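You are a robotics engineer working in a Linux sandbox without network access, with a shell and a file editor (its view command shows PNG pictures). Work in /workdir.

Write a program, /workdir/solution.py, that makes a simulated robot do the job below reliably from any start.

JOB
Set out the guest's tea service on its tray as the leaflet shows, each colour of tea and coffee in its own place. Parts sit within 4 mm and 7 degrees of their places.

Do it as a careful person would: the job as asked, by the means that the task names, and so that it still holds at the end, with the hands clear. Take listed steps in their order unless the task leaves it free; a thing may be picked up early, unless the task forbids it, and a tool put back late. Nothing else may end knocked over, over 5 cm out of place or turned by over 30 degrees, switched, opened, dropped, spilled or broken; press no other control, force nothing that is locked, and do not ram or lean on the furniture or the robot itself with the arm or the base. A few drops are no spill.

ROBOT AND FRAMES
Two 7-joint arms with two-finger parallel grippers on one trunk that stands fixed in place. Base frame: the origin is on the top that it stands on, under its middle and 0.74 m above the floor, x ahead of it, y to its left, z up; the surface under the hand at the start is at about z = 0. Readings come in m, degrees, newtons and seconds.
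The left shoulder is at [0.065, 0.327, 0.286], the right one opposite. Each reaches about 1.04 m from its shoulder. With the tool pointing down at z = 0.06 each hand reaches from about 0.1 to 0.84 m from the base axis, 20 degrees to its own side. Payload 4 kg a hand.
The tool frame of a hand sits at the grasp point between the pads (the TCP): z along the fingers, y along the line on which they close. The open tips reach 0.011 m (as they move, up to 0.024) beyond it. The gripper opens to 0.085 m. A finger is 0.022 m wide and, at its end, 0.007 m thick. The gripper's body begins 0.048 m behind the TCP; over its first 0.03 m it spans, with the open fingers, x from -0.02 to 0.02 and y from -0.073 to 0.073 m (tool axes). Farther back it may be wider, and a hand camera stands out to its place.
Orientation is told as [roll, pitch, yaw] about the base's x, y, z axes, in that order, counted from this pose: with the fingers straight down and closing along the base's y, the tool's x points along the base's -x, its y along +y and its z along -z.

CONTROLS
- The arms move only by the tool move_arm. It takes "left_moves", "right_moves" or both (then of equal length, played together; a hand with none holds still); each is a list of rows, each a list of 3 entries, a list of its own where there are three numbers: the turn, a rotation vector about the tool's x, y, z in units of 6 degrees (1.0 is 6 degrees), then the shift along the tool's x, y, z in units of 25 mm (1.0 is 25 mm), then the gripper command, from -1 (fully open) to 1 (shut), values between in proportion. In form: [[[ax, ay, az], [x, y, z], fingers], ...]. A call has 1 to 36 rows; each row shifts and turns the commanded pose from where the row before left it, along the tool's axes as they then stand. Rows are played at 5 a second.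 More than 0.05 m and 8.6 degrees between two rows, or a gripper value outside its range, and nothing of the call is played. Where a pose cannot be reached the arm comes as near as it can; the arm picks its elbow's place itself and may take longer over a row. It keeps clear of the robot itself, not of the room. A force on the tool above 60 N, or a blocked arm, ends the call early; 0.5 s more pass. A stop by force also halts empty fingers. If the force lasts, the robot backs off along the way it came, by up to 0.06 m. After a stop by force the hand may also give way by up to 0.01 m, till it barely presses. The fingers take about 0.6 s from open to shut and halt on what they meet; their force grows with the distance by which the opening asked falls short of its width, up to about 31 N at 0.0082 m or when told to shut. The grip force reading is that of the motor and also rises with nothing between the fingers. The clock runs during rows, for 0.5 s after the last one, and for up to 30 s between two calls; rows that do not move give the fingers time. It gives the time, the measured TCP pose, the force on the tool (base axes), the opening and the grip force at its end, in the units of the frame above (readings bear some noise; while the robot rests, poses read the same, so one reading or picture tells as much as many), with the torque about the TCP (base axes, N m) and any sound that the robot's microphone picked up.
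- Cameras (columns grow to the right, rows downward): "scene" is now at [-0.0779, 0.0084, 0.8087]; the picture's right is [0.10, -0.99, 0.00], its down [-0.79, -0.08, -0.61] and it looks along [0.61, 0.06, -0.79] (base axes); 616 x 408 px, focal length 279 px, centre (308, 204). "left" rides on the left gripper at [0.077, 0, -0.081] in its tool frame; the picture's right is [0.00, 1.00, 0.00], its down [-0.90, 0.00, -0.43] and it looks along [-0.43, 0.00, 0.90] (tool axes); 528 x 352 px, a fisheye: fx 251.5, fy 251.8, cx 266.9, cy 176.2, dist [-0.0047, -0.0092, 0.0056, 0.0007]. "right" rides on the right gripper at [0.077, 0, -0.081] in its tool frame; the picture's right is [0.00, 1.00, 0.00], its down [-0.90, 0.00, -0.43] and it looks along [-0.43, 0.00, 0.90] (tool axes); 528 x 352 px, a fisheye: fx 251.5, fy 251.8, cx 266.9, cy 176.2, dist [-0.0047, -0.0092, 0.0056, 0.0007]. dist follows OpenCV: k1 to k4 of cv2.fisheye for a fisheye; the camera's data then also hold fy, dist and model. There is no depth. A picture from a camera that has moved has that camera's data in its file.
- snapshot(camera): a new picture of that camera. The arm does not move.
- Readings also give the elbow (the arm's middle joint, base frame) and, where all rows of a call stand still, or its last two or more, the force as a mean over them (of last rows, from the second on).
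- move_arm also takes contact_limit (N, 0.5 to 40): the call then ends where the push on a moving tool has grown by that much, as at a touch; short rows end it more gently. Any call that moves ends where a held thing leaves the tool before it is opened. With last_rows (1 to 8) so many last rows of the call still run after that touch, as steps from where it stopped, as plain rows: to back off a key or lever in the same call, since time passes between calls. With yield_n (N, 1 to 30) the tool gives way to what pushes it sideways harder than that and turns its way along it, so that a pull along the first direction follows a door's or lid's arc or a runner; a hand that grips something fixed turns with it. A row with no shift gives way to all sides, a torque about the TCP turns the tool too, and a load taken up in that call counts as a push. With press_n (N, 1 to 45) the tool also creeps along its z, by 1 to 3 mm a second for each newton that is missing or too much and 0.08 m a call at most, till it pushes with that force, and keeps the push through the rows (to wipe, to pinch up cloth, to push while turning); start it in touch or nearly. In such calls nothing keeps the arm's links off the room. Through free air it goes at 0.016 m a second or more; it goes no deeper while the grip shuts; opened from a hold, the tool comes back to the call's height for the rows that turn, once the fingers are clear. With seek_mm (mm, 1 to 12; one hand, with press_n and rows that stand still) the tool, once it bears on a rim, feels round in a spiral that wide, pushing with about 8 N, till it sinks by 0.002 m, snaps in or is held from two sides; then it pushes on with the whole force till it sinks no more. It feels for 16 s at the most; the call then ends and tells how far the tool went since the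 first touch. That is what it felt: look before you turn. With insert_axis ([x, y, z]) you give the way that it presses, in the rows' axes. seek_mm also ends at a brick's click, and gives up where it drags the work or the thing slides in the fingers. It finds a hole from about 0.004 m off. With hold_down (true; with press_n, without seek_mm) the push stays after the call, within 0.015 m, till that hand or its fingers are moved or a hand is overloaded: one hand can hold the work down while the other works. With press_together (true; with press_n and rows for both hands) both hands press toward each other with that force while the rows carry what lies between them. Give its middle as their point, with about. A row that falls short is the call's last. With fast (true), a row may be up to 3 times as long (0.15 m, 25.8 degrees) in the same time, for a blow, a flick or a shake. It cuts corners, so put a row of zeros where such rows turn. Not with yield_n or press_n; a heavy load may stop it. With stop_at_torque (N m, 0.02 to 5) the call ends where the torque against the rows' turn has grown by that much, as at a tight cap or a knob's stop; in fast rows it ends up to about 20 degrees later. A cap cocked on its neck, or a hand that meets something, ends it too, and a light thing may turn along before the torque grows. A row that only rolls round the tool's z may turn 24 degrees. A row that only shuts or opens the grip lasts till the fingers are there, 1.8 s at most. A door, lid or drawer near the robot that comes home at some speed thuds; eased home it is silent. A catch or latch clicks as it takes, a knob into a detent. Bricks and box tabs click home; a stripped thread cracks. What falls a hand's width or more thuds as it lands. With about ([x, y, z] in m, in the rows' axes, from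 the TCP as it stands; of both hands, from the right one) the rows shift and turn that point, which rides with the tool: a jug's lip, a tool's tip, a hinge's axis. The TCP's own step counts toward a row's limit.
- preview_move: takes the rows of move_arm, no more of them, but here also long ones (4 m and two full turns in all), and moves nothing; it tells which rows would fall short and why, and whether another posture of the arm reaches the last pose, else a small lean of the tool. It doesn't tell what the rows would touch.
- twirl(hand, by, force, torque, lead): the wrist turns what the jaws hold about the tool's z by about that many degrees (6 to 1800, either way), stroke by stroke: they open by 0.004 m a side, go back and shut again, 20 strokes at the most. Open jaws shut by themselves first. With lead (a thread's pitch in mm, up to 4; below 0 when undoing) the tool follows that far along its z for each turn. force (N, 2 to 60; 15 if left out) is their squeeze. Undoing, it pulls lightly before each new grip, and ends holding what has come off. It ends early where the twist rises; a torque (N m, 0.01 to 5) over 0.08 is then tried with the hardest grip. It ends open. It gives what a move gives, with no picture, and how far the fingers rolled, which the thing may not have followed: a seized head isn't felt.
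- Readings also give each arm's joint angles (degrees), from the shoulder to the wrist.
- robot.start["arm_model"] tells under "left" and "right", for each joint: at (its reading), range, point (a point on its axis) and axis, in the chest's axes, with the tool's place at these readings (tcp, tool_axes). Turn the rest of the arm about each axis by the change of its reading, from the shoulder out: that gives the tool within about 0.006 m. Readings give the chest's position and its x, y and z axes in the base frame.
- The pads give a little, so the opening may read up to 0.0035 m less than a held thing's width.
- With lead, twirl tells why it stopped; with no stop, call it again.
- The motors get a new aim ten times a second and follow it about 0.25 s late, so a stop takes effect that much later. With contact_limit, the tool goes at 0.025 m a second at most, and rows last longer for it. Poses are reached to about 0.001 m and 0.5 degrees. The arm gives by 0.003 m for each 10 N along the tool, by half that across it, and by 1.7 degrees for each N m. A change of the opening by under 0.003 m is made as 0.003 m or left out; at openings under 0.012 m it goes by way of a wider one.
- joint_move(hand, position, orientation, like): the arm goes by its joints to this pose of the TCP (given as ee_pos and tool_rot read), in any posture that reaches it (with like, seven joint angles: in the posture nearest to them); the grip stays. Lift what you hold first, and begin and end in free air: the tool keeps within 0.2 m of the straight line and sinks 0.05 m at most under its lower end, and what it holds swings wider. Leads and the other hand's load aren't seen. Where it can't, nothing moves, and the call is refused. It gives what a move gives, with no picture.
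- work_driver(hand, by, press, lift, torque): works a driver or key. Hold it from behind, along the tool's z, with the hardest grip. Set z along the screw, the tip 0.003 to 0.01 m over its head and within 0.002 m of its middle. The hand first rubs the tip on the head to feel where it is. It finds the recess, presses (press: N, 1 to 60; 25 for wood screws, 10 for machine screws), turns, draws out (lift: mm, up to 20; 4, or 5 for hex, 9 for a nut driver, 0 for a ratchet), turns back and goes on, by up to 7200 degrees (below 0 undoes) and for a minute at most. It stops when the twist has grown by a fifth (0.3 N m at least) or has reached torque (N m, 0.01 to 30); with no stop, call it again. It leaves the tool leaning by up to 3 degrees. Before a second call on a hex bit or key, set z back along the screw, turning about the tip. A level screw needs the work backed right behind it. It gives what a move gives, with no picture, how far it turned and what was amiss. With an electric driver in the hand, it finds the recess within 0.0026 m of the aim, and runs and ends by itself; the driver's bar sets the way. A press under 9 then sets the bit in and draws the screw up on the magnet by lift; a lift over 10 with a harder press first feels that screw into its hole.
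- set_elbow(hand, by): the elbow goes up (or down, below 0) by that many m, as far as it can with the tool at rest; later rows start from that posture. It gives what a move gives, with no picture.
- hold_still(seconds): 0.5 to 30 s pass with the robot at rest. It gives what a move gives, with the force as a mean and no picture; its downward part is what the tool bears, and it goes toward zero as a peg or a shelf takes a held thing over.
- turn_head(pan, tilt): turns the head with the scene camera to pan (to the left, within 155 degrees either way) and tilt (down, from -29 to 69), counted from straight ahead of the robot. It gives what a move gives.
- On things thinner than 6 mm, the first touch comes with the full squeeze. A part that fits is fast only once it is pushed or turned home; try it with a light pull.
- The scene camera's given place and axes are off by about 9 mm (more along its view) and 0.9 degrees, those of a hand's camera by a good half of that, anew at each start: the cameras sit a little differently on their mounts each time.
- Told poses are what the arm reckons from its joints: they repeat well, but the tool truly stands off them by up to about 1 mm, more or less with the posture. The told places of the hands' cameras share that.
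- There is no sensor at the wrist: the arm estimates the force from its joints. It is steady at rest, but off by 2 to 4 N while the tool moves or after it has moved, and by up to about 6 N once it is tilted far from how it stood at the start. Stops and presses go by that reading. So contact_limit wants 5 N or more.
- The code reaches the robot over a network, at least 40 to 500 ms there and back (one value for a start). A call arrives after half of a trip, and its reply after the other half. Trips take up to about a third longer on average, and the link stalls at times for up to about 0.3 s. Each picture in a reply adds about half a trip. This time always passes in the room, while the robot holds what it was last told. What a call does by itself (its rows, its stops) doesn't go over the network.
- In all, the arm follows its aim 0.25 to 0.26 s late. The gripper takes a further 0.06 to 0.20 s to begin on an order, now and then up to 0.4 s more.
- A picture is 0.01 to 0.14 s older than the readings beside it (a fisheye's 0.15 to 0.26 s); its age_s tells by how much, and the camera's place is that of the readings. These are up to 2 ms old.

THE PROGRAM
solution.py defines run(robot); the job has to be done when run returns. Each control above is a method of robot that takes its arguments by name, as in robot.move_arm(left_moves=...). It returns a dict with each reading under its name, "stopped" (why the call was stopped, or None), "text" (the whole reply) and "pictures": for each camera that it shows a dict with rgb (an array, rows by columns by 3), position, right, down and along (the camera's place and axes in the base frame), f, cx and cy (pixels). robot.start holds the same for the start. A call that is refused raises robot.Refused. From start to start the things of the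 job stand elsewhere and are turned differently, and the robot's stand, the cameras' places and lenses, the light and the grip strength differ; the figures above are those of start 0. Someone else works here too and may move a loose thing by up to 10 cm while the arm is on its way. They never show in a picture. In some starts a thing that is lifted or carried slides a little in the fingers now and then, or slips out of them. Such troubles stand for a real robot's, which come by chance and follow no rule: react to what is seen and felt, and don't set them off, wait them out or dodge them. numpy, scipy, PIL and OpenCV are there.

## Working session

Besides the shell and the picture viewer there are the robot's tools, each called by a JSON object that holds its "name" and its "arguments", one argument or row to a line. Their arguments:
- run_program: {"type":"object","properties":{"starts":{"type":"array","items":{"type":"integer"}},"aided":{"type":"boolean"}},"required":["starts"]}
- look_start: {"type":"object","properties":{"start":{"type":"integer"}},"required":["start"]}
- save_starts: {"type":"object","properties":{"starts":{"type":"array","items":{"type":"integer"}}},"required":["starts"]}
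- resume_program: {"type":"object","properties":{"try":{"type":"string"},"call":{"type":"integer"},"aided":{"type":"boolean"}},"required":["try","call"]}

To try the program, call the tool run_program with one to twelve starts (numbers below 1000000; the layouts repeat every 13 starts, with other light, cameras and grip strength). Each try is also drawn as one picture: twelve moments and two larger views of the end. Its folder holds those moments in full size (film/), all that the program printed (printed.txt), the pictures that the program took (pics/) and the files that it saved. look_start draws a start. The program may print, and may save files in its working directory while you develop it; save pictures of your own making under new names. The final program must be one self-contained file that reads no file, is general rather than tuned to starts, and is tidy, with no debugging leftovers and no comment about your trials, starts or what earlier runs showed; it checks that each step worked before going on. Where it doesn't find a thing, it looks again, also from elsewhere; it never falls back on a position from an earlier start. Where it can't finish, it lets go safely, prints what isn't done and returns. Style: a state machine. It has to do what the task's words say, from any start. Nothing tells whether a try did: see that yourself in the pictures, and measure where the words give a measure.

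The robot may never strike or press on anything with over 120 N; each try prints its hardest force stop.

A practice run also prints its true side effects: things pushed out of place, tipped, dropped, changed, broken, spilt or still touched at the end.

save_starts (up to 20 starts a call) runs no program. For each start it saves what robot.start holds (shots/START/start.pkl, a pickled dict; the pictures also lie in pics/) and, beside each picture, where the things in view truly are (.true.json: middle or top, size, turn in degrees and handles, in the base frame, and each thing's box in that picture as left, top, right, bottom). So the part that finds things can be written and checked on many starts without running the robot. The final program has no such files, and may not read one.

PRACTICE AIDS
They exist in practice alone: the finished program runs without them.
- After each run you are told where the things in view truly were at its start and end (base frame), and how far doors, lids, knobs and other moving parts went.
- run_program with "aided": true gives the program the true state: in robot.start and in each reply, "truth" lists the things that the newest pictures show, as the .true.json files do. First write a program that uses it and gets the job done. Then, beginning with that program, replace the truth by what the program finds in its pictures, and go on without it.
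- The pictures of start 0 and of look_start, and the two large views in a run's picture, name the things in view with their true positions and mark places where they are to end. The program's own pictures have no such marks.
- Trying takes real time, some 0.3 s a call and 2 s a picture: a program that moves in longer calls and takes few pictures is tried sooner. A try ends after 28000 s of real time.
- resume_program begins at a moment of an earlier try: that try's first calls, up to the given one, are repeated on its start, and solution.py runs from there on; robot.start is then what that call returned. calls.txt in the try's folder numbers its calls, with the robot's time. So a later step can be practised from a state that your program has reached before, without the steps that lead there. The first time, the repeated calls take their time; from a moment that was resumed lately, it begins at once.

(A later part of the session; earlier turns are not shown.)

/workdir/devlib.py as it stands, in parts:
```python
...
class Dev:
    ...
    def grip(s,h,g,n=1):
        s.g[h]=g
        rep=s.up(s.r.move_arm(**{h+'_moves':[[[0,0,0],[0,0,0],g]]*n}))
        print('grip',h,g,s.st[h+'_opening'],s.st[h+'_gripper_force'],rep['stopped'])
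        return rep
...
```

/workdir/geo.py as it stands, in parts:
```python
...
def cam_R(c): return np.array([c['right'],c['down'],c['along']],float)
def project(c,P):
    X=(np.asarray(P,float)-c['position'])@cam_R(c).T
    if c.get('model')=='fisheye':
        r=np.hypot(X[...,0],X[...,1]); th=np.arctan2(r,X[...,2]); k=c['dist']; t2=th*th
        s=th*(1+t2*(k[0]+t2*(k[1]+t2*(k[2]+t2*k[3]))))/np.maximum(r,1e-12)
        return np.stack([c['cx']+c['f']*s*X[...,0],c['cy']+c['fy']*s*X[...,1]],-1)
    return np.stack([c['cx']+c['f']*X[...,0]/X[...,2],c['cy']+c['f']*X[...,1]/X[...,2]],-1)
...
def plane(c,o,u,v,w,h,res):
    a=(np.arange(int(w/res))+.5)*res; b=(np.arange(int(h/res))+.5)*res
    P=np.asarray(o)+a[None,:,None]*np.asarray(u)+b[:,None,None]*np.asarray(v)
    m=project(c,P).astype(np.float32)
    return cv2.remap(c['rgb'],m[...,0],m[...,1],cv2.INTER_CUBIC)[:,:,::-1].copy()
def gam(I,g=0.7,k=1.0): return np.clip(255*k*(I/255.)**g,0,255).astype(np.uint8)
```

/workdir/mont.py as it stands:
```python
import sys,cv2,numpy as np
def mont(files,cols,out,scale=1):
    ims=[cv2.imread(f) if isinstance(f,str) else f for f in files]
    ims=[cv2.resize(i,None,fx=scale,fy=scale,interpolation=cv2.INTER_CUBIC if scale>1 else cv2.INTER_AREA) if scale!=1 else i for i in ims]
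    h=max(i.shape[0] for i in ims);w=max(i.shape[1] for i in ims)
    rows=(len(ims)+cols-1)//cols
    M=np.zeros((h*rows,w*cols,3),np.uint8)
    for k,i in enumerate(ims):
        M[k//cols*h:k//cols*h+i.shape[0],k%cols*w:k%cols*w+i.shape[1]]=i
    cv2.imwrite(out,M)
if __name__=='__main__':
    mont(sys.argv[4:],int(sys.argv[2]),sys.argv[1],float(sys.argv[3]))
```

{"name": "run_program", "arguments": {
  "starts": [0]
}}

```text
start 0: the program ran to its end; ended at 204 s after 192 calls; force stops 0; side effects: tea leaflet is still touched; picture: runs/006_start0/film.png
truly, at the start (base frame, m): tea tray middle [0.53, 0.065, 0.017], turned 90.0 degrees; saucer middle [0.449, -0.299, 0.019], turned 93.0 degrees; coffee cup middle [0.694, -0.305, 0.037], turned -148.0 degrees; small water bottle middle [0.419, -0.179, 0.075], turned 93.0 degrees; saucer middle [0.575, -0.292, 0.019], turned 93.0 degrees; coffee cup middle [0.671, -0.188, 0.037], turned 93.0 degrees; small water bottle middle [0.518, -0.172, 0.075], turned 151.0 degrees; welcome card middle [0.584, -0.174, 0.052], turned 93.0 degrees; lower divider middle [0.42, 0.323, 0.025], turned 90.0 degrees; upper divider middle [0.48, 0.323, 0.029], turned 90.0 degrees; breakfast tea carton middle [0.548, 0.363, 0.034], turned 90.0 degrees; mint tea carton middle [0.464, 0.461, 0.034], turned -153.0 degrees; camomile tea carton middle [0.548, 0.291, 0.034], turned 90.0 degrees; berry tea carton middle [0.548, 0.435, 0.034], turned 90.0 degrees; coffee capsule middle [0.699, 0.491, 0.014], turned -117.0 degrees; coffee capsule middle [0.613, 0.363, 0.023], turned 90.0 degrees
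truly, at the end (base frame, m): tea tray middle [0.53, 0.065, 0.017], turned 90.0 degrees; saucer middle [0.449, -0.299, 0.019], turned 93.0 degrees; coffee cup middle [0.694, -0.305, 0.037], turned -148.0 degrees; small water bottle middle [0.419, -0.179, 0.075], turned 93.0 degrees; saucer middle [0.575, -0.292, 0.019], turned 93.0 degrees; coffee cup middle [0.671, -0.188, 0.037], turned 93.0 degrees; small water bottle middle [0.518, -0.172, 0.075], turned 151.0 degrees; welcome card middle [0.584, -0.174, 0.052], turned 93.0 degrees; lower divider middle [0.42, 0.323, 0.025], turned 90.0 degrees; upper divider middle [0.48, 0.323, 0.029], turned 90.0 degrees; breakfast tea carton middle [0.548, 0.363, 0.034], turned 90.0 degrees; mint tea carton middle [0.464, 0.461, 0.034], turned -153.0 degrees; camomile tea carton middle [0.548, 0.291, 0.034], turned 90.0 degrees; berry tea carton middle [0.548, 0.435, 0.034], turned 90.0 degrees; coffee capsule middle [0.699, 0.491, 0.014], turned -117.0 degrees; coffee capsule middle [0.613, 0.363, 0.023], turned 90.0 degrees
-134.2   -0.4] 111.4 None [160.0, -85.7, 75.7, 83.3, 86.9, 105.3, 175.4] F [0.4, -0.7, 0.0]
go left [0.4702 0.3266 0.0997] err [ 113.9 -132.6   -0.2] 111.3 None [160.4, -87.6, 72.9, 83.6, 89.0, 107.7, 175.2] F [0.8, -0.6, -0.8]
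grip left -1 0.0852 0.0 None
grip left -1 0.0852 0.1 None
grip left -1 0.0852 0.0 None
grip left -1 0.0852 0.0 None
go left [0.556  0.3644 0.1122] err [-20.3  -0.4  -0.2] 118.6 None [125.6, -92.0, 65.8, 111.2, 88.2, 96.5, 175.5] F [1.2, 1.8, -1.1]
go left [0.556  0.3644 0.1122] err [-20.3  -0.3  -0.3] 118.7 None [125.6, -91.9, 65.8, 111.2, 88.2, 96.4, 175.4] F [1.3, 2.2, -1.1]
grip left -1 0.0852 0.0 None
go left [0.63   0.3964 0.1119] err [-94.3 -32.3   0. ] 39.0 None [125.6, -91.9, 65.8, 111.2, 88.2, 96.4, 175.4] F [1.3, 2.2, -1.1]
go left [0.63   0.3964 0.0755] err [-94.3 -32.3  36.4] 39.0 None [125.6, -91.9, 65.8, 111.2, 88.2, 96.4, 175.4] F [1.3, 2.2, -1.1]
grip left -1 0.0852 0.1 None
go left [0.69   0.3019 0.1119] err [-154.3   62.2    0. ] 42.9 None [125.6, -91.9, 65.8, 111.2, 88.2, 96.4, 175.4] F [1.2, 2.2, -1.1]
go left [0.69   0.3019 0.0669] err [-154.3   62.2   45. ] 42.9 None [125.6, -91.9, 65.8, 111.2, 88.2, 96.4, 175.4] F [1.2, 2.2, -1.1]
grip left -1 0.0852 0.1 None
go left [0.6979 0.1917 0.1119] err [-1.609e+02  1.706e+02 -1.000e-01] 33.9 None [128.4, -96.8, 59.8, 111.0, 91.3, 103.6, 175.3] F [0.6, 1.1, -0.8]
go left [0.6979 0.1917 0.0669] err [-160.3  169.4   44.7] 33.9 None [128.0, -95.8, 61.2, 110.9, 90.7, 102.0, 175.2] F [0.2, 1.8, -0.7]
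grip left -1 0.0852 0.1 None
grip left -1 0.0852 0.1 None
go left [0.6    0.3862 0.1775] err [-5.  -4.4  0.4] 54.6 None [147.8, -77.5, 76.2, 69.1, 81.9, 117.7, 175.6] F [0.1, -0.8, 0.5]
go left [0.6    0.3862 0.1775] err [-5.6 -4.3 -0. ] 54.7 None [147.4, -77.4, 76.1, 70.0, 81.9, 117.3, 175.0] F [0.0, -0.8, 0.9]
grip left -1 0.0852 0.0 None
go left [0.45 0.45 0.3 ] err [ 140.6  -68.1 -121. ] 54.5 None [146.8, -77.4, 75.7, 71.0, 81.4, 117.3, 175.4] F [0.6, -1.5, 0.2]
grip right -1 0.0852 0.0 None
grip right -1 0.0852 0.0 None
grip right -1 0.0852 0.1 None
grip right -1 0.0852 0.1 None
grip right -1 0.0852 0.1 None
grip right -1 0.0852 0.1 None
grip right -1 0.0852 0.1 None
go right [ 0.4177 -0.3     0.085 ] err [ 1.2  0.4 34.1] 0.2 None [-45.0, 50.4, -85.8, 145.2, 101.2, 61.8, 70.4] F [1.4, -0.4, -0.6]
grip right -1 0.0852 0.1 None
grip right -1 0.0852 0.0 None
grip right -1 0.0852 0.0 None
grip right -1 0.0852 0.0 None
grip right -1 0.0852 0.0 None
grip right -1 0.0852 0.2 None
```

```bash
cd /workdir; sed -i "s/        print('grip',h,g/        if g>-1: print('grip',h,g/" devlib.py; cat > t.py <<'E'
import pickle,json,glob
from geo import *
from mont import mont
L=pickle.load(open('runs/006_start0/log.pkl','rb'))
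for i,l in enumerate(L):
    if l['cam']=='right' or i in(0,7,8,11,12,16): print(i,l['tag'],l['st'][l['cam']+'_ee_pos'],l['st'][l['cam']+'_tool_rot'],l['st'][l['cam']+'_joint angles'],l['st'][l['cam']+'_elbow'])
I=[gam(L[i]['pic']['rgb'][:300,60:470,::-1]) for i in (25,28,31,32,33,34,35,36)]
I.append(cv2.resize(cv2.imread(sorted(glob.glob('runs/006_start0/film/*'))[-1]),(410,300)))
mont(I,3,'v/a.png',1.3)
E
python3 t.py
```

```text
0 tray [0.5208, 0.0919, 0.2673] [-0.3, 14.0, 0.6] [175.4, -59.5, 96.9, 58.1, 48.2, 108.0, 122.1] [0.4189, 0.347, 0.5051]
7 box [0.4863, 0.1709, 0.0782] [-0.1, 15.7, 0.0] [159.7, -80.9, 88.2, 87.8, 66.3, 97.7, 110.8] [0.4529, 0.463, 0.3581]
8 slot [0.4871, 0.0595, 0.0695] [-0.2, 15.3, 0.0] [174.2, -81.3, 90.8, 78.0, 66.6, 95.5, 106.9] [0.474, 0.3599, 0.3561]
11 sh [0.5317, 0.0265, 0.0969] [-1.3, -2.8, -43.9] [175.5, -74.4, 92.9, 83.3, 74.6, 86.0, 145.7] [0.4629, 0.35, 0.4051]
12 ch [0.6094, 0.1799, 0.0729] [0.3, 0.6, -0.1] [161.7, -74.5, 98.7, 78.1, 72.7, 85.5, 122.2] [0.447, 0.445, 0.404]
16 div [0.4537, 0.3226, 0.0858] [0.0, -9.2, 0.1] [132.7, -82.3, 76.1, 125.1, 84.8, 95.1, 101.3] [0.35, 0.6289, 0.348]
25 tray [0.5145, 0.0653, 0.2074] [-0.1, 10.5, -0.1] [34.3, 52.9, -10.2, 42.9, 1.3, 92.6, 138.8] [0.34, -0.1459, 0.5399]
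26 tray [0.5271, 0.0816, 0.207] [0.1, 10.5, -80.2] [38.8, 43.5, 4.6, 61.2, -13.3, 71.1, 68.1] [0.2899, -0.1529, 0.5911]
27 tray [0.5449, 0.0703, 0.2062] [0.4, 10.4, -159.9] [55.9, 42.8, 29.4, 66.8, -18.1, 65.0, -8.7] [0.2272, -0.0948, 0.5929]
28 all [0.5653, -0.2341, 0.216] [-0.2, 10.6, -160.0] [29.2, 26.7, 29.4, 93.2, -19.8, 54.3, 26.8] [0.231, -0.2422, 0.6601]
29 all [0.5464, -0.2239, 0.2161] [-0.2, 10.6, -80.0] [9.8, 30.4, 6.7, 83.9, -15.0, 68.0, 102.0] [0.271, -0.2991, 0.6481]
30 all [0.5341, -0.2393, 0.2162] [-0.1, 10.4, 0.0] [4.2, 35.8, -9.6, 74.7, 3.5, 80.1, 166.5] [0.3051, -0.3169, 0.6281]
31 saucer [0.467, -0.2998, 0.0906] [-0.2, 10.7, -0.1] [-10.7, 38.9, -22.0, 99.7, 15.0, 55.3, 162.0] [0.3168, -0.3839, 0.615]
32 saucer [0.4191, -0.2999, 0.1195] [0.0, -29.3, -0.1] [-45.0, 50.3, -85.8, 145.1, 101.1, 61.8, 70.4] [0.278, -0.564, 0.56]
33 cup [0.6724, -0.2899, 0.1101] [0.1, -19.6, -29.9] [-22.4, 62.6, -68.4, 84.4, 79.7, 72.0, 91.8] [0.3989, -0.4802, 0.4847]
34 cup [0.6902, -0.3108, 0.1126] [0.1, 5.7, -89.7] [-23.2, 68.9, -68.4, 56.8, 55.5, 82.1, 62.8] [0.4152, -0.4929, 0.443]
35 card [0.6331, -0.1681, 0.1452] [-0.2, -14.2, -170.0] [1.5, 66.7, -52.7, 39.8, 41.4, 100.0, -22.6] [0.4439, -0.328, 0.4568]
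36 card [0.5842, -0.1098, 0.1265] [-0.2, -34.7, -90.1] [22.5, 66.8, -44.1, 49.8, 60.5, 104.7, 34.0] [0.418, -0.189, 0.455]
37 bottle [0.3505, -0.1389, 0.1672] [-0.1, -34.4, -30.1] [17.1, 36.2, -65.8, 125.7, 66.6, 77.6, 27.4] [0.2957, -0.2671, 0.6291]
```

View /workdir/v/a.png

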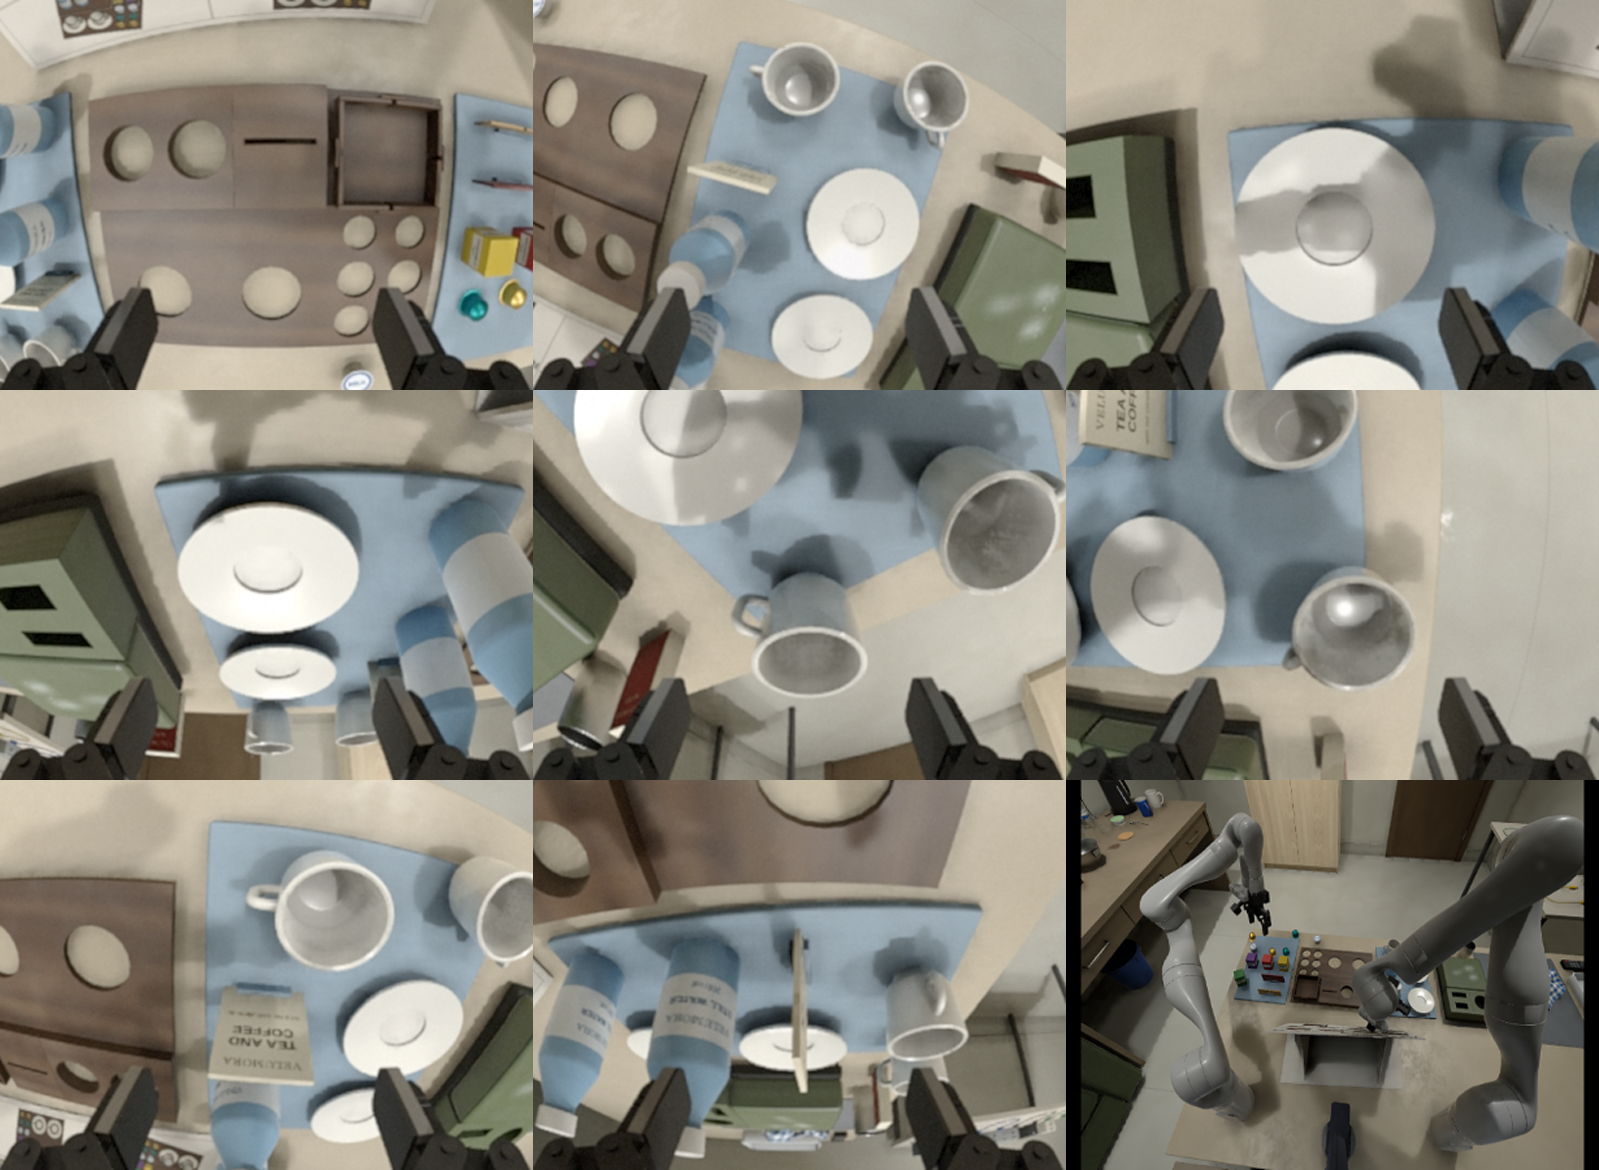

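```bash
cd /workdir; cat > t.py <<'E'
import pickle,json,glob
from geo import *
from mont import mont
L=pickle.load(open('runs/006_start0/log.pkl','rb'))
I=[gam(L[i]['pic']['rgb'][30:290,90:440,::-1],0.6) for i in (7,6,8,12,16,17,18,20,21)]
mont(I,3,'v/a.png',1.6)
E
python3 t.py
```

```text
(no output)
```

View /workdir/v/a.png

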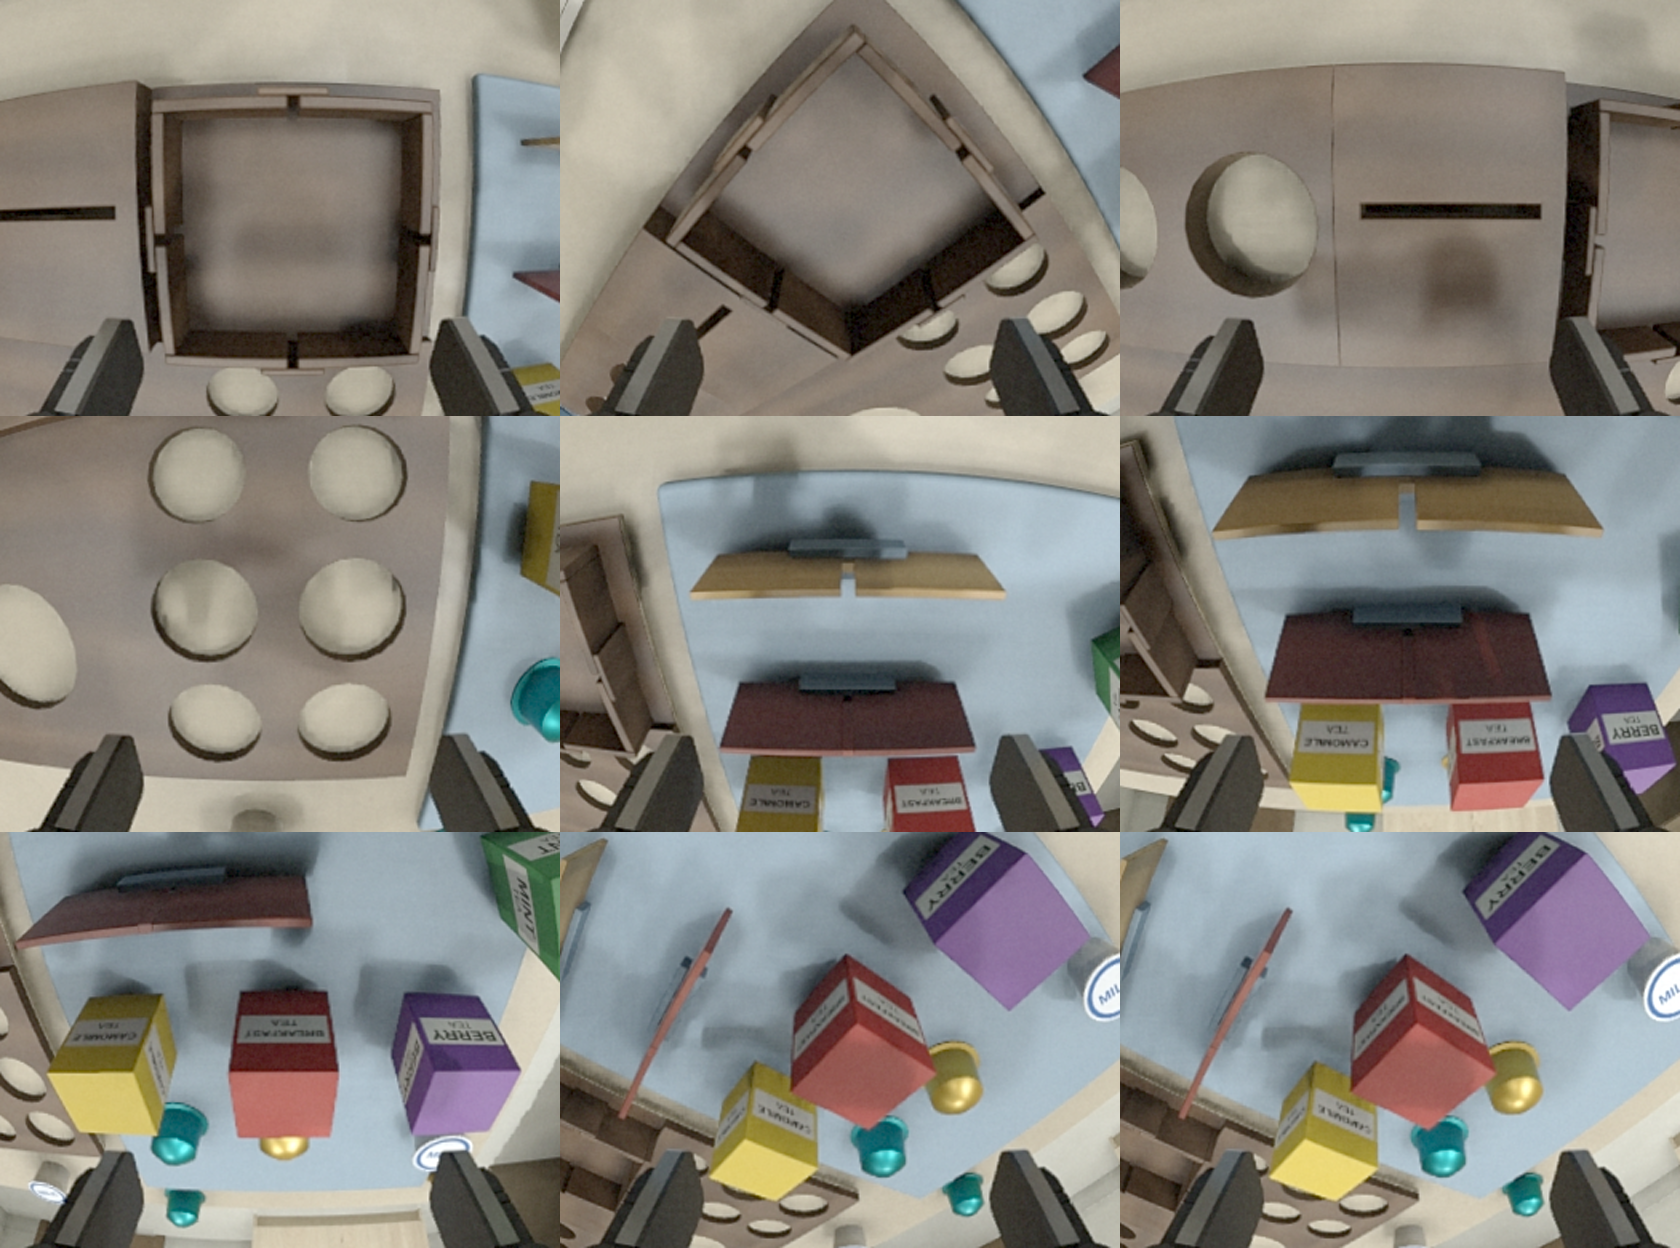

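```bash
cd /workdir
cat > t.py <<'E'
import pickle,json,glob
from geo import *
from mont import mont
L=pickle.load(open('runs/006_start0/log.pkl','rb'))
I=[]
for i,z in ((25,0.008),(27,0.008)):
    im=gam(plane(L[i]['pic'],[0.53-.15,0.065-.19,z],[0,1,0],[1,0,0],0.38,0.30,0.0005),0.6)
    for k in range(-18,19,2):
        x=int((k*.01+.19)/.0005); cv2.line(im,(x,0),(x,8),(0,0,255)); cv2.putText(im,str(k),(x-8,20),0,0.35,(0,0,255))
    for k in range(-14,15,2):
        x=int((k*.01+.15)/.0005); cv2.line(im,(0,x),(8,x),(0,0,255)); cv2.putText(im,str(k),(10,x+4),0,0.35,(0,0,255))
    I.append(im)
mont(I,2,'v/a.png',1)
E
python3 t.py
```

```text
(no output)
```

View /workdir/v/a.png

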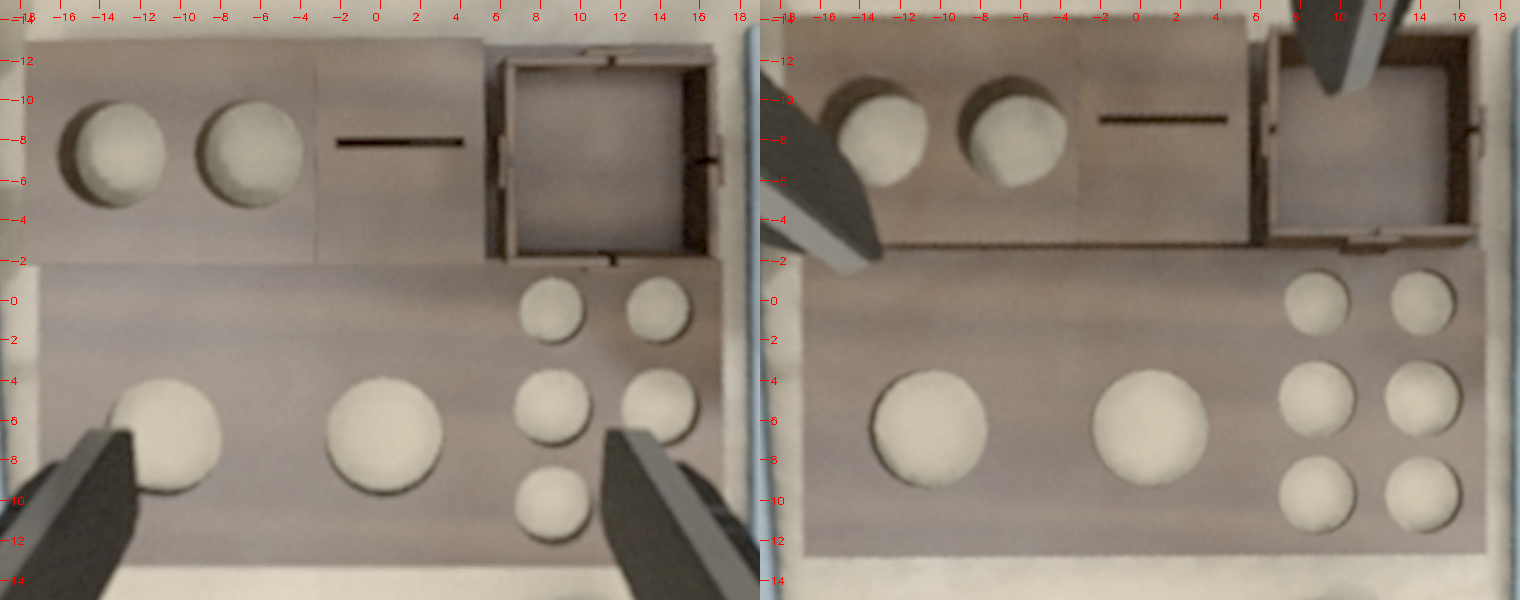

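```bash
cd /workdir; cat > fitlib.py <<'E'
from geo import *
from scipy.spatial.transform import Rotation as Rot
from scipy.optimize import least_squares
def corrected(pic,cal):
    c=dict(pic); R=cam_R(pic)
    c['position']=np.asarray(pic['position'])+cal[:3]@R
    R=cv2.Rodrigues(np.asarray(cal[3:6],float))[0]@R
    c['right'],c['down'],c['along']=R
    return c
def finger_mask():
    m=np.zeros((352,528),np.uint8)
    for s in(-1,1):
        cv2.fillPoly(m,[np.array([[267+s*x,y] for x,y in((78,205),(122,205),(175,255),(270,270),(270,352),(0,352),(0,325),(100,315),(78,280))])],1)
    yy,xx=np.mgrid[:352,:528]; m[np.hypot(xx-267,yy-176)>255]=1; m[:3]=1;m[-3:]=1;m[:,:3]=1;m[:,-3:]=1
    return m
FM=finger_mask()
def search(img,uv,n,pol,half):
    s=np.arange(-half-1,half+1.01,0.5)
    P=(uv[:,None]+n[:,None]*s[None,:,None]).astype(np.float32)
    pr=cv2.remap(img,P[...,0],P[...,1],cv2.INTER_CUBIC)
    bad=cv2.remap(FM,P[...,0],P[...,1],cv2.INTER_NEAREST,borderValue=1).any(1)
    g=(pr[:,:-2]-pr[:,2:])
    g=np.where(pol[:,None]==0,abs(g),g*pol[:,None])
    k=np.argmax(g[:,1:-1],1)+1; i=np.arange(len(k))
    a,b,c=g[i,k-1],g[i,k],g[i,k+1]
    ok=(~bad)&(b>=a)&(b>=c)&(b>3)
    d=np.clip(0.5*(a-c)/np.minimum(a-2*b+c,-1e-6),-.5,.5)
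    return s[k+1]+d*.5,ok,b
def fit(model,x0,cams,imgs,halves,prior=None,verbose=False):
    # model(x,cam)->P,N(outward),pol ; cams(x)->list
    x=np.array(x0,float)
    for half in halves:
        obs=[]
        for c,img in zip(cams(x),imgs):
            P,T,N,pol,keep=model(x,c,None)
            uv=project(c,P); t=project(c,P+T*1e-4)-uv; n=np.c_[t[:,1],-t[:,0]]; n/=np.linalg.norm(n,axis=1)[:,None]+1e-12
            n*=np.sign(((project(c,P+N*1e-4)-uv)*n).sum(1))[:,None]
            d,ok,b=search(img,uv,n,pol,half)
            obs.append((uv+n*d[:,None],n,ok,keep))
        def res(x):
            r=[((project(c,model(x,c,keep)[0])-t)*n).sum(1)[ok] for c,(t,n,ok,keep) in zip(cams(x),obs)]
            return np.concatenate(r+([prior(x)] if prior else []))
        o=least_squares(res,x,loss='cauchy',f_scale=max(0.3,half/6),x_scale=1e-3,max_nfev=8); x=o.x
        if verbose: print(half,len(o.fun),np.median(abs(o.fun)).round(3))
    return x,obs
E
cat > traycal.py <<'E'
import pickle
from fitlib import *
from mont import mont
L=pickle.load(open('runs/006_start0/log.pkl','rb'))
G=dict(su=65,sv1=-106,sv2=4,sr=29,zt=8,szf=4,mu=3,cv1=87,cv2=141,mr=16.5,mzf=4,cu1=51,cu2=99,cr=19,czf=4,bu=-76,bv1=-128,bv2=-62,br=26,zb=22,bzf=4,
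 ku=-82,kv1=-20,kv2=42,kw=4,zk=22,xu=-74,xv=112,xi=44,xo=48,zx=34,hu=130,hv=170,zl=8)
names=list(G)
ids=[0,1,2,6,7,8,9,10,11,12,13,25,26,27]
def geom(x): return {k:v for k,v in zip(names,x[15:])}
def model(x,c,keep):
    g=geom(x); Rz=cv2.Rodrigues(np.array([0,0,x[14]]))[0]; o=np.array([x[12],x[13],0]); cp=(c['position']-o)@Rz
    P=[];T=[];N=[];pol=[]
    a=np.arange(40)*2*np.pi/40; n=np.c_[np.cos(a),np.sin(a),0*a]; t=np.c_[-n[:,1],n[:,0],0*a]
    K=[]
    for u,v,r,zt,zf in [(g['su'],g['sv1'],g['sr'],g['zt'],g['szf']),(g['su'],g['sv2'],g['sr'],g['zt'],g['szf'])]+[(g['mu'],g[v],g['mr'],g['zt'],g['mzf']) for v in('cv1','cv2')]+[(g[u],g[v],g['cr'],g['zt'],g['czf']) for v in('cv1','cv2') for u in('cu1','cu2')]+[(g['bu'],g[v],g['br'],g['zb'],g['bzf']) for v in('bv1','bv2')]:
        p=np.array([u,v,zt])+n*r; far=((p-cp)*n).sum(1)
        P+=[p,p-[0,0,zt-zf]];T+=[t,t];N+=[n,n];pol+=[np.ones(40)]*2
        d=np.linalg.norm(p-cp,axis=1)
        K+=[far/d<-0.05,far/d>0.15]
    def line(p,q,nn,po,m=12,ok=True):
        p=np.array(p);q=np.array(q); s=np.linspace(0,1,m)[:,None]
        P.append(p+(q-p)*s);T.append(np.tile((q-p)/np.linalg.norm(q-p),(m,1)));N.append(np.tile(nn,(m,1)));pol.append(np.full(m,po));K.append(np.full(m,ok))
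    for s in(-1,1):
        line([g['ku']+s*g['kw']/2,g['kv1']+.004,g['zk']],[g['ku']+s*g['kw']/2,g['kv2']-.004,g['zk']],[s,0,0],-1)
        line([g['ku']-.0005,g['kv1' if s<0 else 'kv2'],g['zk']],[g['ku']+.0005,g['kv1' if s<0 else 'kv2'],g['zk']],[0,s,0],-1,3)
        for a0,a1 in((-.038,-.016),(.016,.038)):
            line([g['xu']+s*g['xi'],g['xv']+a0,g['zx']],[g['xu']+s*g['xi'],g['xv']+a1,g['zx']],[s,0,0],-1,6,s*(g['xu']+s*g['xi']-cp[0])>0.02)
            line([g['xu']+a0,g['xv']+s*g['xi'],g['zx']],[g['xu']+a1,g['xv']+s*g['xi'],g['zx']],[0,s,0],-1,6,s*(g['xv']+s*g['xi']-cp[1])>0.02)
    line([g['hu'],-.16,g['zl']],[g['hu'],.16,g['zl']],[1,0,0],-1,30,cp[0]<.12)
    for s in(-1,1): line([-.01,s*g['hv'],g['zl']],[.12,s*g['hv'],g['zl']],[0,s,0],-1,14,s*cp[1]<.16)
    line([-g['hu'],-.16,g['zb']],[-g['hu'],.04,g['zb']],[-1,0,0],-1,20,cp[0]>-.12)
    if keep is None: keep=np.concatenate(K)
    P,T,N,pol=[np.concatenate(z)[keep] for z in(P,T,N,pol)]
    return P@Rz.T+o,T@Rz.T,N@Rz.T,pol,keep
cams=lambda x:[corrected(L[i]['pic'],x[:6] if L[i]['cam']=='left' else x[6:12]) for i in ids]
imgs=[cv2.GaussianBlur(L[i]['pic']['rgb'].astype(np.float32).mean(2),(0,0),0.7) for i in ids]
x0=np.r_[np.zeros(12),.53,.065,0,np.array(list(G.values()))/1000]
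if __name__=='__main__':
    def pr(x): return np.r_[(x[15:]-x0[15:])/0.0003]
    x,_=fit(lambda x,c,k:model(np.r_[x,x0[15:]],c,k),x0[:15],cams,imgs,[12,10,8,6],verbose=True)
    x,obs=fit(model,np.r_[x,x0[15:]],cams,imgs,[6,5,4,3,2,2],prior=lambda x:np.r_[(x[15:]-x0[15:])/0.02,[(x[15+names.index('hu')]-.13)/1e-4]*30,[(x[15+names.index('zx')]-.034)/1e-4]*30],verbose=True)
    print((x[:15]*1000).round(2)); print({k:round(float(v)*1000,2) for k,v in geom(x).items()})
    pickle.dump(x,open('traycal.pkl','wb'))
    I=[]
    for i,c,(t,n,ok,keep) in zip(ids,cams(x),obs):
        r=((project(c,model(x,c,keep)[0])-t)*n).sum(1)[ok]; print(i,len(r),np.median(abs(r)).round(2),end='; ')
        im=cv2.resize(gam(c['rgb'][:,:,::-1]),None,fx=2,fy=2,interpolation=cv2.INTER_CUBIC)
        for p in project(c,model(x,c,keep)[0]): cv2.circle(im,tuple(int(round(v*2+.5)) for v in p),1,(0,0,255),-1)
        I.append(im[40:600,160:900])
    mont([I[4],I[11]],2,'v/a.png')
E
time python3 traycal.py
```

```text
12 4054 0.82
10 4168 0.65
8 4168 0.616
6 4223 0.594
6 4316 0.29
5 4351 0.238
4 4393 0.23
3 4404 0.224
2 4427 0.215
2 4429 0.214
[-2.4000e-01 -1.4800e+00  8.0000e+00 -3.9000e-01  2.9000e+00 -1.0000e+00
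  4.1900e+00  2.4600e+00 -5.3800e+00 -6.8000e+00  7.5600e+00 -4.1900e+00
  5.3043e+02  6.6240e+01 -0.0000e+00]
{'su': 65.57, 'sv1': -107.64, 'sv2': 2.09, 'sr': 28.77, 'zt': 16.25, 'szf': 10.5, 'mu': 3.9, 'cv1': 85.56, 'cv2': 138.44, 'mr': 16.1, 'mzf': 9.94, 'cu1': 51.77, 'cu2': 99.81, 'cr': 19.08, 'czf': 9.92, 'bu': -74.88, 'bv1': -128.49, 'bv2': -62.52, 'br': 25.7, 'zb': 26.87, 'bzf': 9.46, 'ku': -79.71, 'kv1': -21.49, 'kv2': 40.63, 'kw': 5.35, 'zk': 27.42, 'xu': -70.56, 'xv': 107.51, 'xi': 45.35, 'xo': 48.0, 'zx': 34.0, 'hu': 130.0, 'hv': 169.38, 'zl': 16.42}
0 402 0.13; 1 395 0.14; 2 386 0.19; 6 164 0.38; 7 246 0.17; 8 152 0.18; 9 248 0.25; 10 195 0.16; 11 388 0.2; 12 275 0.25; 13 338 0.33; 25 364 0.35; 26 378 0.2; 27 404 0.4; 
real	0m23.683s
user	0m28.458s
sys	0m0.168s
```

View /workdir/v/a.png

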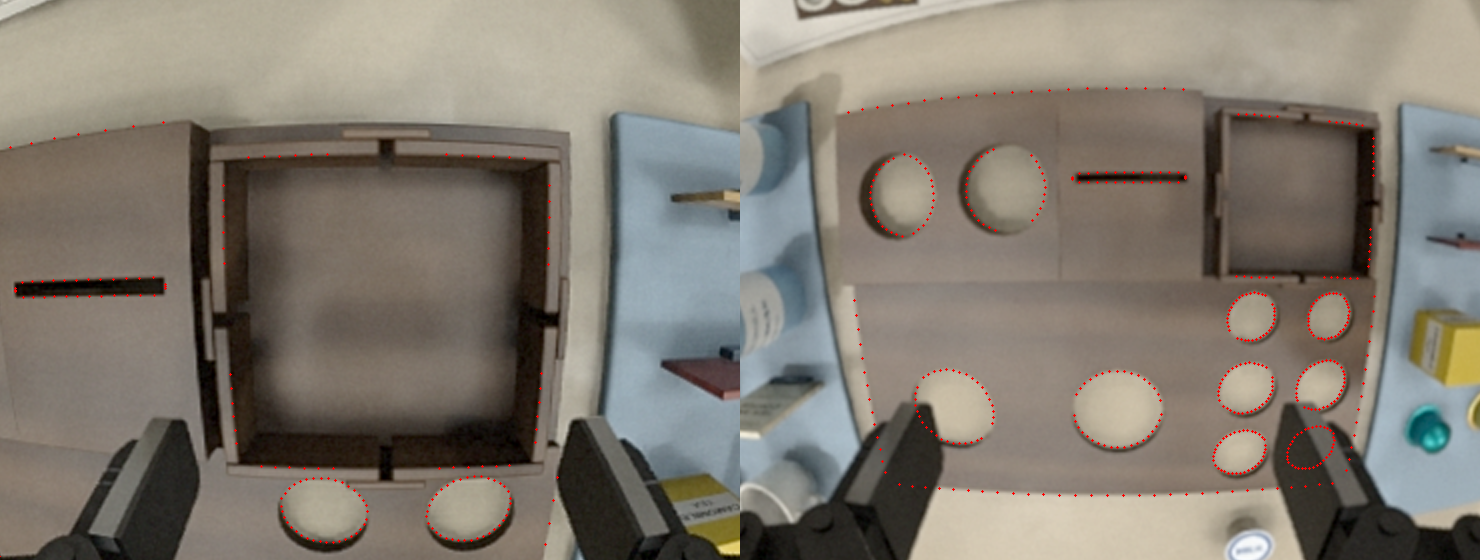

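```bash
cd /workdir; cat > traycal2.py <<'E'
from traycal import *
import traycal as tc
x=pickle.load(open('traycal.pkl','rb')); nx=len(x)
base=cams(x)
def cams2(y):
    out=[]
    for k,(i,c) in enumerate(zip(ids,base)):
        c=corrected(c,y[nx-15+6+6*k:][:6]); j=nx-15+(0 if L[i]['cam']=='left' else 3)
        c['f']*=1+y[j]; c['fy']*=1+y[j]; c['cx']+=y[j+1]*250; c['cy']+=y[j+2]*250; out.append(c)
    return out
m2=lambda y,c,k:model(np.r_[x[:15],y[:nx-15]],c,k)
y0=np.r_[x[15:],np.zeros(6+6*len(ids))]
ix=names.index
y,obs=fit(m2,y0,cams2,imgs,[3,2],prior=lambda y:np.r_[(y-y0)[:nx-15]/0.02,y[nx-15+6:]/0.002,[(y[ix('hu')]-.13)/1e-4]*30,[(y[ix('hv')]-.17)/1e-4]*30,[(y[ix('zx')]-.034)/1e-4]*30],verbose=True)
print({k:round(float(v)*1000,2) for k,v in zip(names,y)}); print('intr',y[nx-15:][:6]*250)
for k,(i,c) in enumerate(zip(ids,cams2(y))):
    b=base[k]; P=np.array([.53,.065,.016])+[0,0,0]; t=hit(b,[267,200],.016)
    print(i,((hit(b,project(c,t),.016)-t)*1000).round(2)[:2],((c['position']-b['position'])*1000).round(1),L[i]['st'][L[i]['cam']+'_tool_rot'])
# box top closeup
c=cams2(y)[4]
im=gam(plane(c,[x[12]-.07-.06,x[13]+.108-.06,.034],[0,1,0],[1,0,0],.12,.12,.0002),.6)
def prof(p,q):
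    P=np.linspace(p,q,161); m=project(c,P+[x[12]-.07,x[13]+.108,.034]).astype(np.float32)
    return cv2.remap(c['rgb'].astype(np.float32).mean(2),m[None,:,0],m[None,:,1],cv2.INTER_CUBIC)[0]
def cross(p,q,ax):
    v=prof(p,q); g=np.gradient(v); s=np.linspace(p[ax],q[ax],161)*1000
    return [(round(float(s[k]),1),round(float(g[k]),1)) for k in range(2,159) if abs(g[k])>1.2 and abs(g[k])>=abs(g[k-1]) and abs(g[k])>abs(g[k+1])]
for s in(-1,1):
    print('u slot w',cross([s*.047,-.008,0],[s*.047,.008,0],1),'depth',cross([s*.040,0,0],[s*.056,0,0],0),'wall',cross([s*.040,.025,0],[s*.056,.025,0],0))
    print('v slot w',cross([-.008,s*.047,0],[.008,s*.047,0],0),'depth',cross([0,s*.040,0],[0,s*.056,0],1),'wall',cross([.025,s*.040,0],[.025,s*.056,0],1))
E
time python3 traycal2.py
```

```text
3 4513 0.135
2 4538 0.128
{'su': 65.79, 'sv1': -108.01, 'sv2': 2.05, 'sr': 28.94, 'zt': 15.4, 'szf': 9.41, 'mu': 3.93, 'cv1': 85.92, 'cv2': 138.97, 'mr': 16.22, 'mzf': 8.97, 'cu1': 51.91, 'cu2': 100.02, 'cr': 19.15, 'czf': 9.12, 'bu': -75.15, 'bv1': -128.02, 'bv2': -62.17, 'br': 25.84, 'zb': 27.11, 'bzf': 9.2, 'ku': -80.01, 'kv1': -21.17, 'kv2': 40.78, 'kw': 5.33, 'zk': 27.31, 'xu': -70.83, 'xv': 107.93, 'xi': 45.27, 'xo': 48.0, 'zx': 34.0, 'hu': 130.0, 'hv': 170.0, 'zl': 15.75}
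intr [ 0.02833353  0.16903582  0.29076864 -0.06763236 -0.08777879  0.08646334]
0 [ 0.1 -0.3] [ 0.3  0.5 -0.1] [-0.3, 14.0, 0.6]
1 [ 0.26 -0.26] [ 0.2  0.4 -0. ] [-1.3, 13.4, -4.7]
2 [-0.08 -0.52] [0.5 0.6 0. ] [-1.8, 13.2, -9.6]
6 [ 1.04 -0.88] [-0.5  0.5 -0.5] [-0.2, -9.6, -45.0]
7 [ 0.36 -0.49] [-0.1  0.6 -0.2] [-0.1, 15.7, 0.0]
8 [ 0.44 -0.21] [-0.1  0.4 -0.6] [-0.2, 15.3, 0.0]
9 [ 0.49 -0.28] [-0.3 -0.1  0. ] [-0.4, -9.1, -88.1]
10 [ 0.48 -0.39] [-0.3  0.  -0.1] [0.0, -4.9, -88.5]
11 [ 0.57 -0.53] [-0.1  0.3 -0.2] [-1.3, -2.8, -43.9]
12 [ 0.22 -0.68] [ 0.1  0.8 -0.2] [0.3, 0.6, -0.1]
13 [ 0.47 -0.29] [-0.2  0.1 -0.1] [0.1, 0.4, -57.7]
25 [0.1  0.53] [ 0.  -0.6 -0.2] [-0.1, 10.5, -0.1]
26 [-0.08  0.12] [-0.1 -0.1  0.3] [0.1, 10.5, -80.2]
27 [-0.87  0.11] [0.6 0.1 0.3] [0.4, 10.4, -159.9]
u slot w [(-3.3, -1.5), (-2.7, -6.8), (-2.3, -7.7), (-1.7, -3.1), (0.9, 1.4), (1.6, 3.6), (2.0, 5.9), (2.5, 5.1), (3.1, 1.5)] depth [(-43.2, -1.5), (-44.7, -1.6), (-49.8, 2.2), (-50.3, 6.9), (-50.9, 7.5), (-51.4, 4.0), (-52.6, -4.4), (-52.8, -4.5), (-53.8, -2.0), (-55.0, 10.2), (-55.7, -2.1)] wall [(-42.6, -1.3), (-45.9, 5.9), (-46.4, 5.6), (-47.0, 2.3), (-49.6, -7.0), (-50.3, 2.1), (-50.5, 2.2), (-50.8, 2.1), (-54.0, -3.1), (-54.9, 8.1), (-55.5, 2.3)]
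v slot w [(-4.1, -1.5), (-3.4, -6.0), (-3.1, -6.7), (-2.4, -1.7), (1.1, 3.8), (1.7, 6.8), (2.6, -1.4)] depth [(-49.9, 7.3), (-50.8, 2.3), (-52.0, -5.8), (-52.7, -5.6), (-55.6, 10.0)] wall [(-44.6, 2.5), (-45.3, 6.6), (-45.8, 5.3), (-48.4, -2.3), (-49.0, -6.1), (-49.6, -6.1), (-54.8, 1.4), (-55.7, 10.9)]
u slot w [(-3.4, -1.2), (-2.7, -6.8), (-2.2, -9.0), (-1.6, -4.2), (1.4, 3.3), (2.1, 8.7), (2.3, 7.9), (2.6, 7.0)] depth [(47.8, 2.6), (48.5, 6.7), (49.2, 6.5), (49.8, 3.2), (50.9, -3.6), (51.8, 1.7)] wall [(43.6, 1.7), (44.2, 6.4), (44.5, 6.5), (44.7, 5.8), (45.6, 1.2), (47.2, -2.5), (48.5, 7.4), (49.6, -1.8)]
v slot w [(-4.1, -2.7), (-3.5, -6.5), (-3.0, -6.6), (-2.4, -2.2), (0.6, 2.3), (1.1, 6.6), (1.3, 6.1), (1.7, 7.5)] depth [(49.5, 5.5), (50.1, 5.5), (51.1, -1.6), (52.3, 9.8), (53.1, -1.7)] wall [(45.3, 7.0), (45.9, 4.6), (48.7, -3.1), (49.5, 5.3), (51.8, 4.5), (52.2, 3.5), (52.4, 3.6)]
real	0m12.387s
user	0m13.918s
sys	0m0.231s
```

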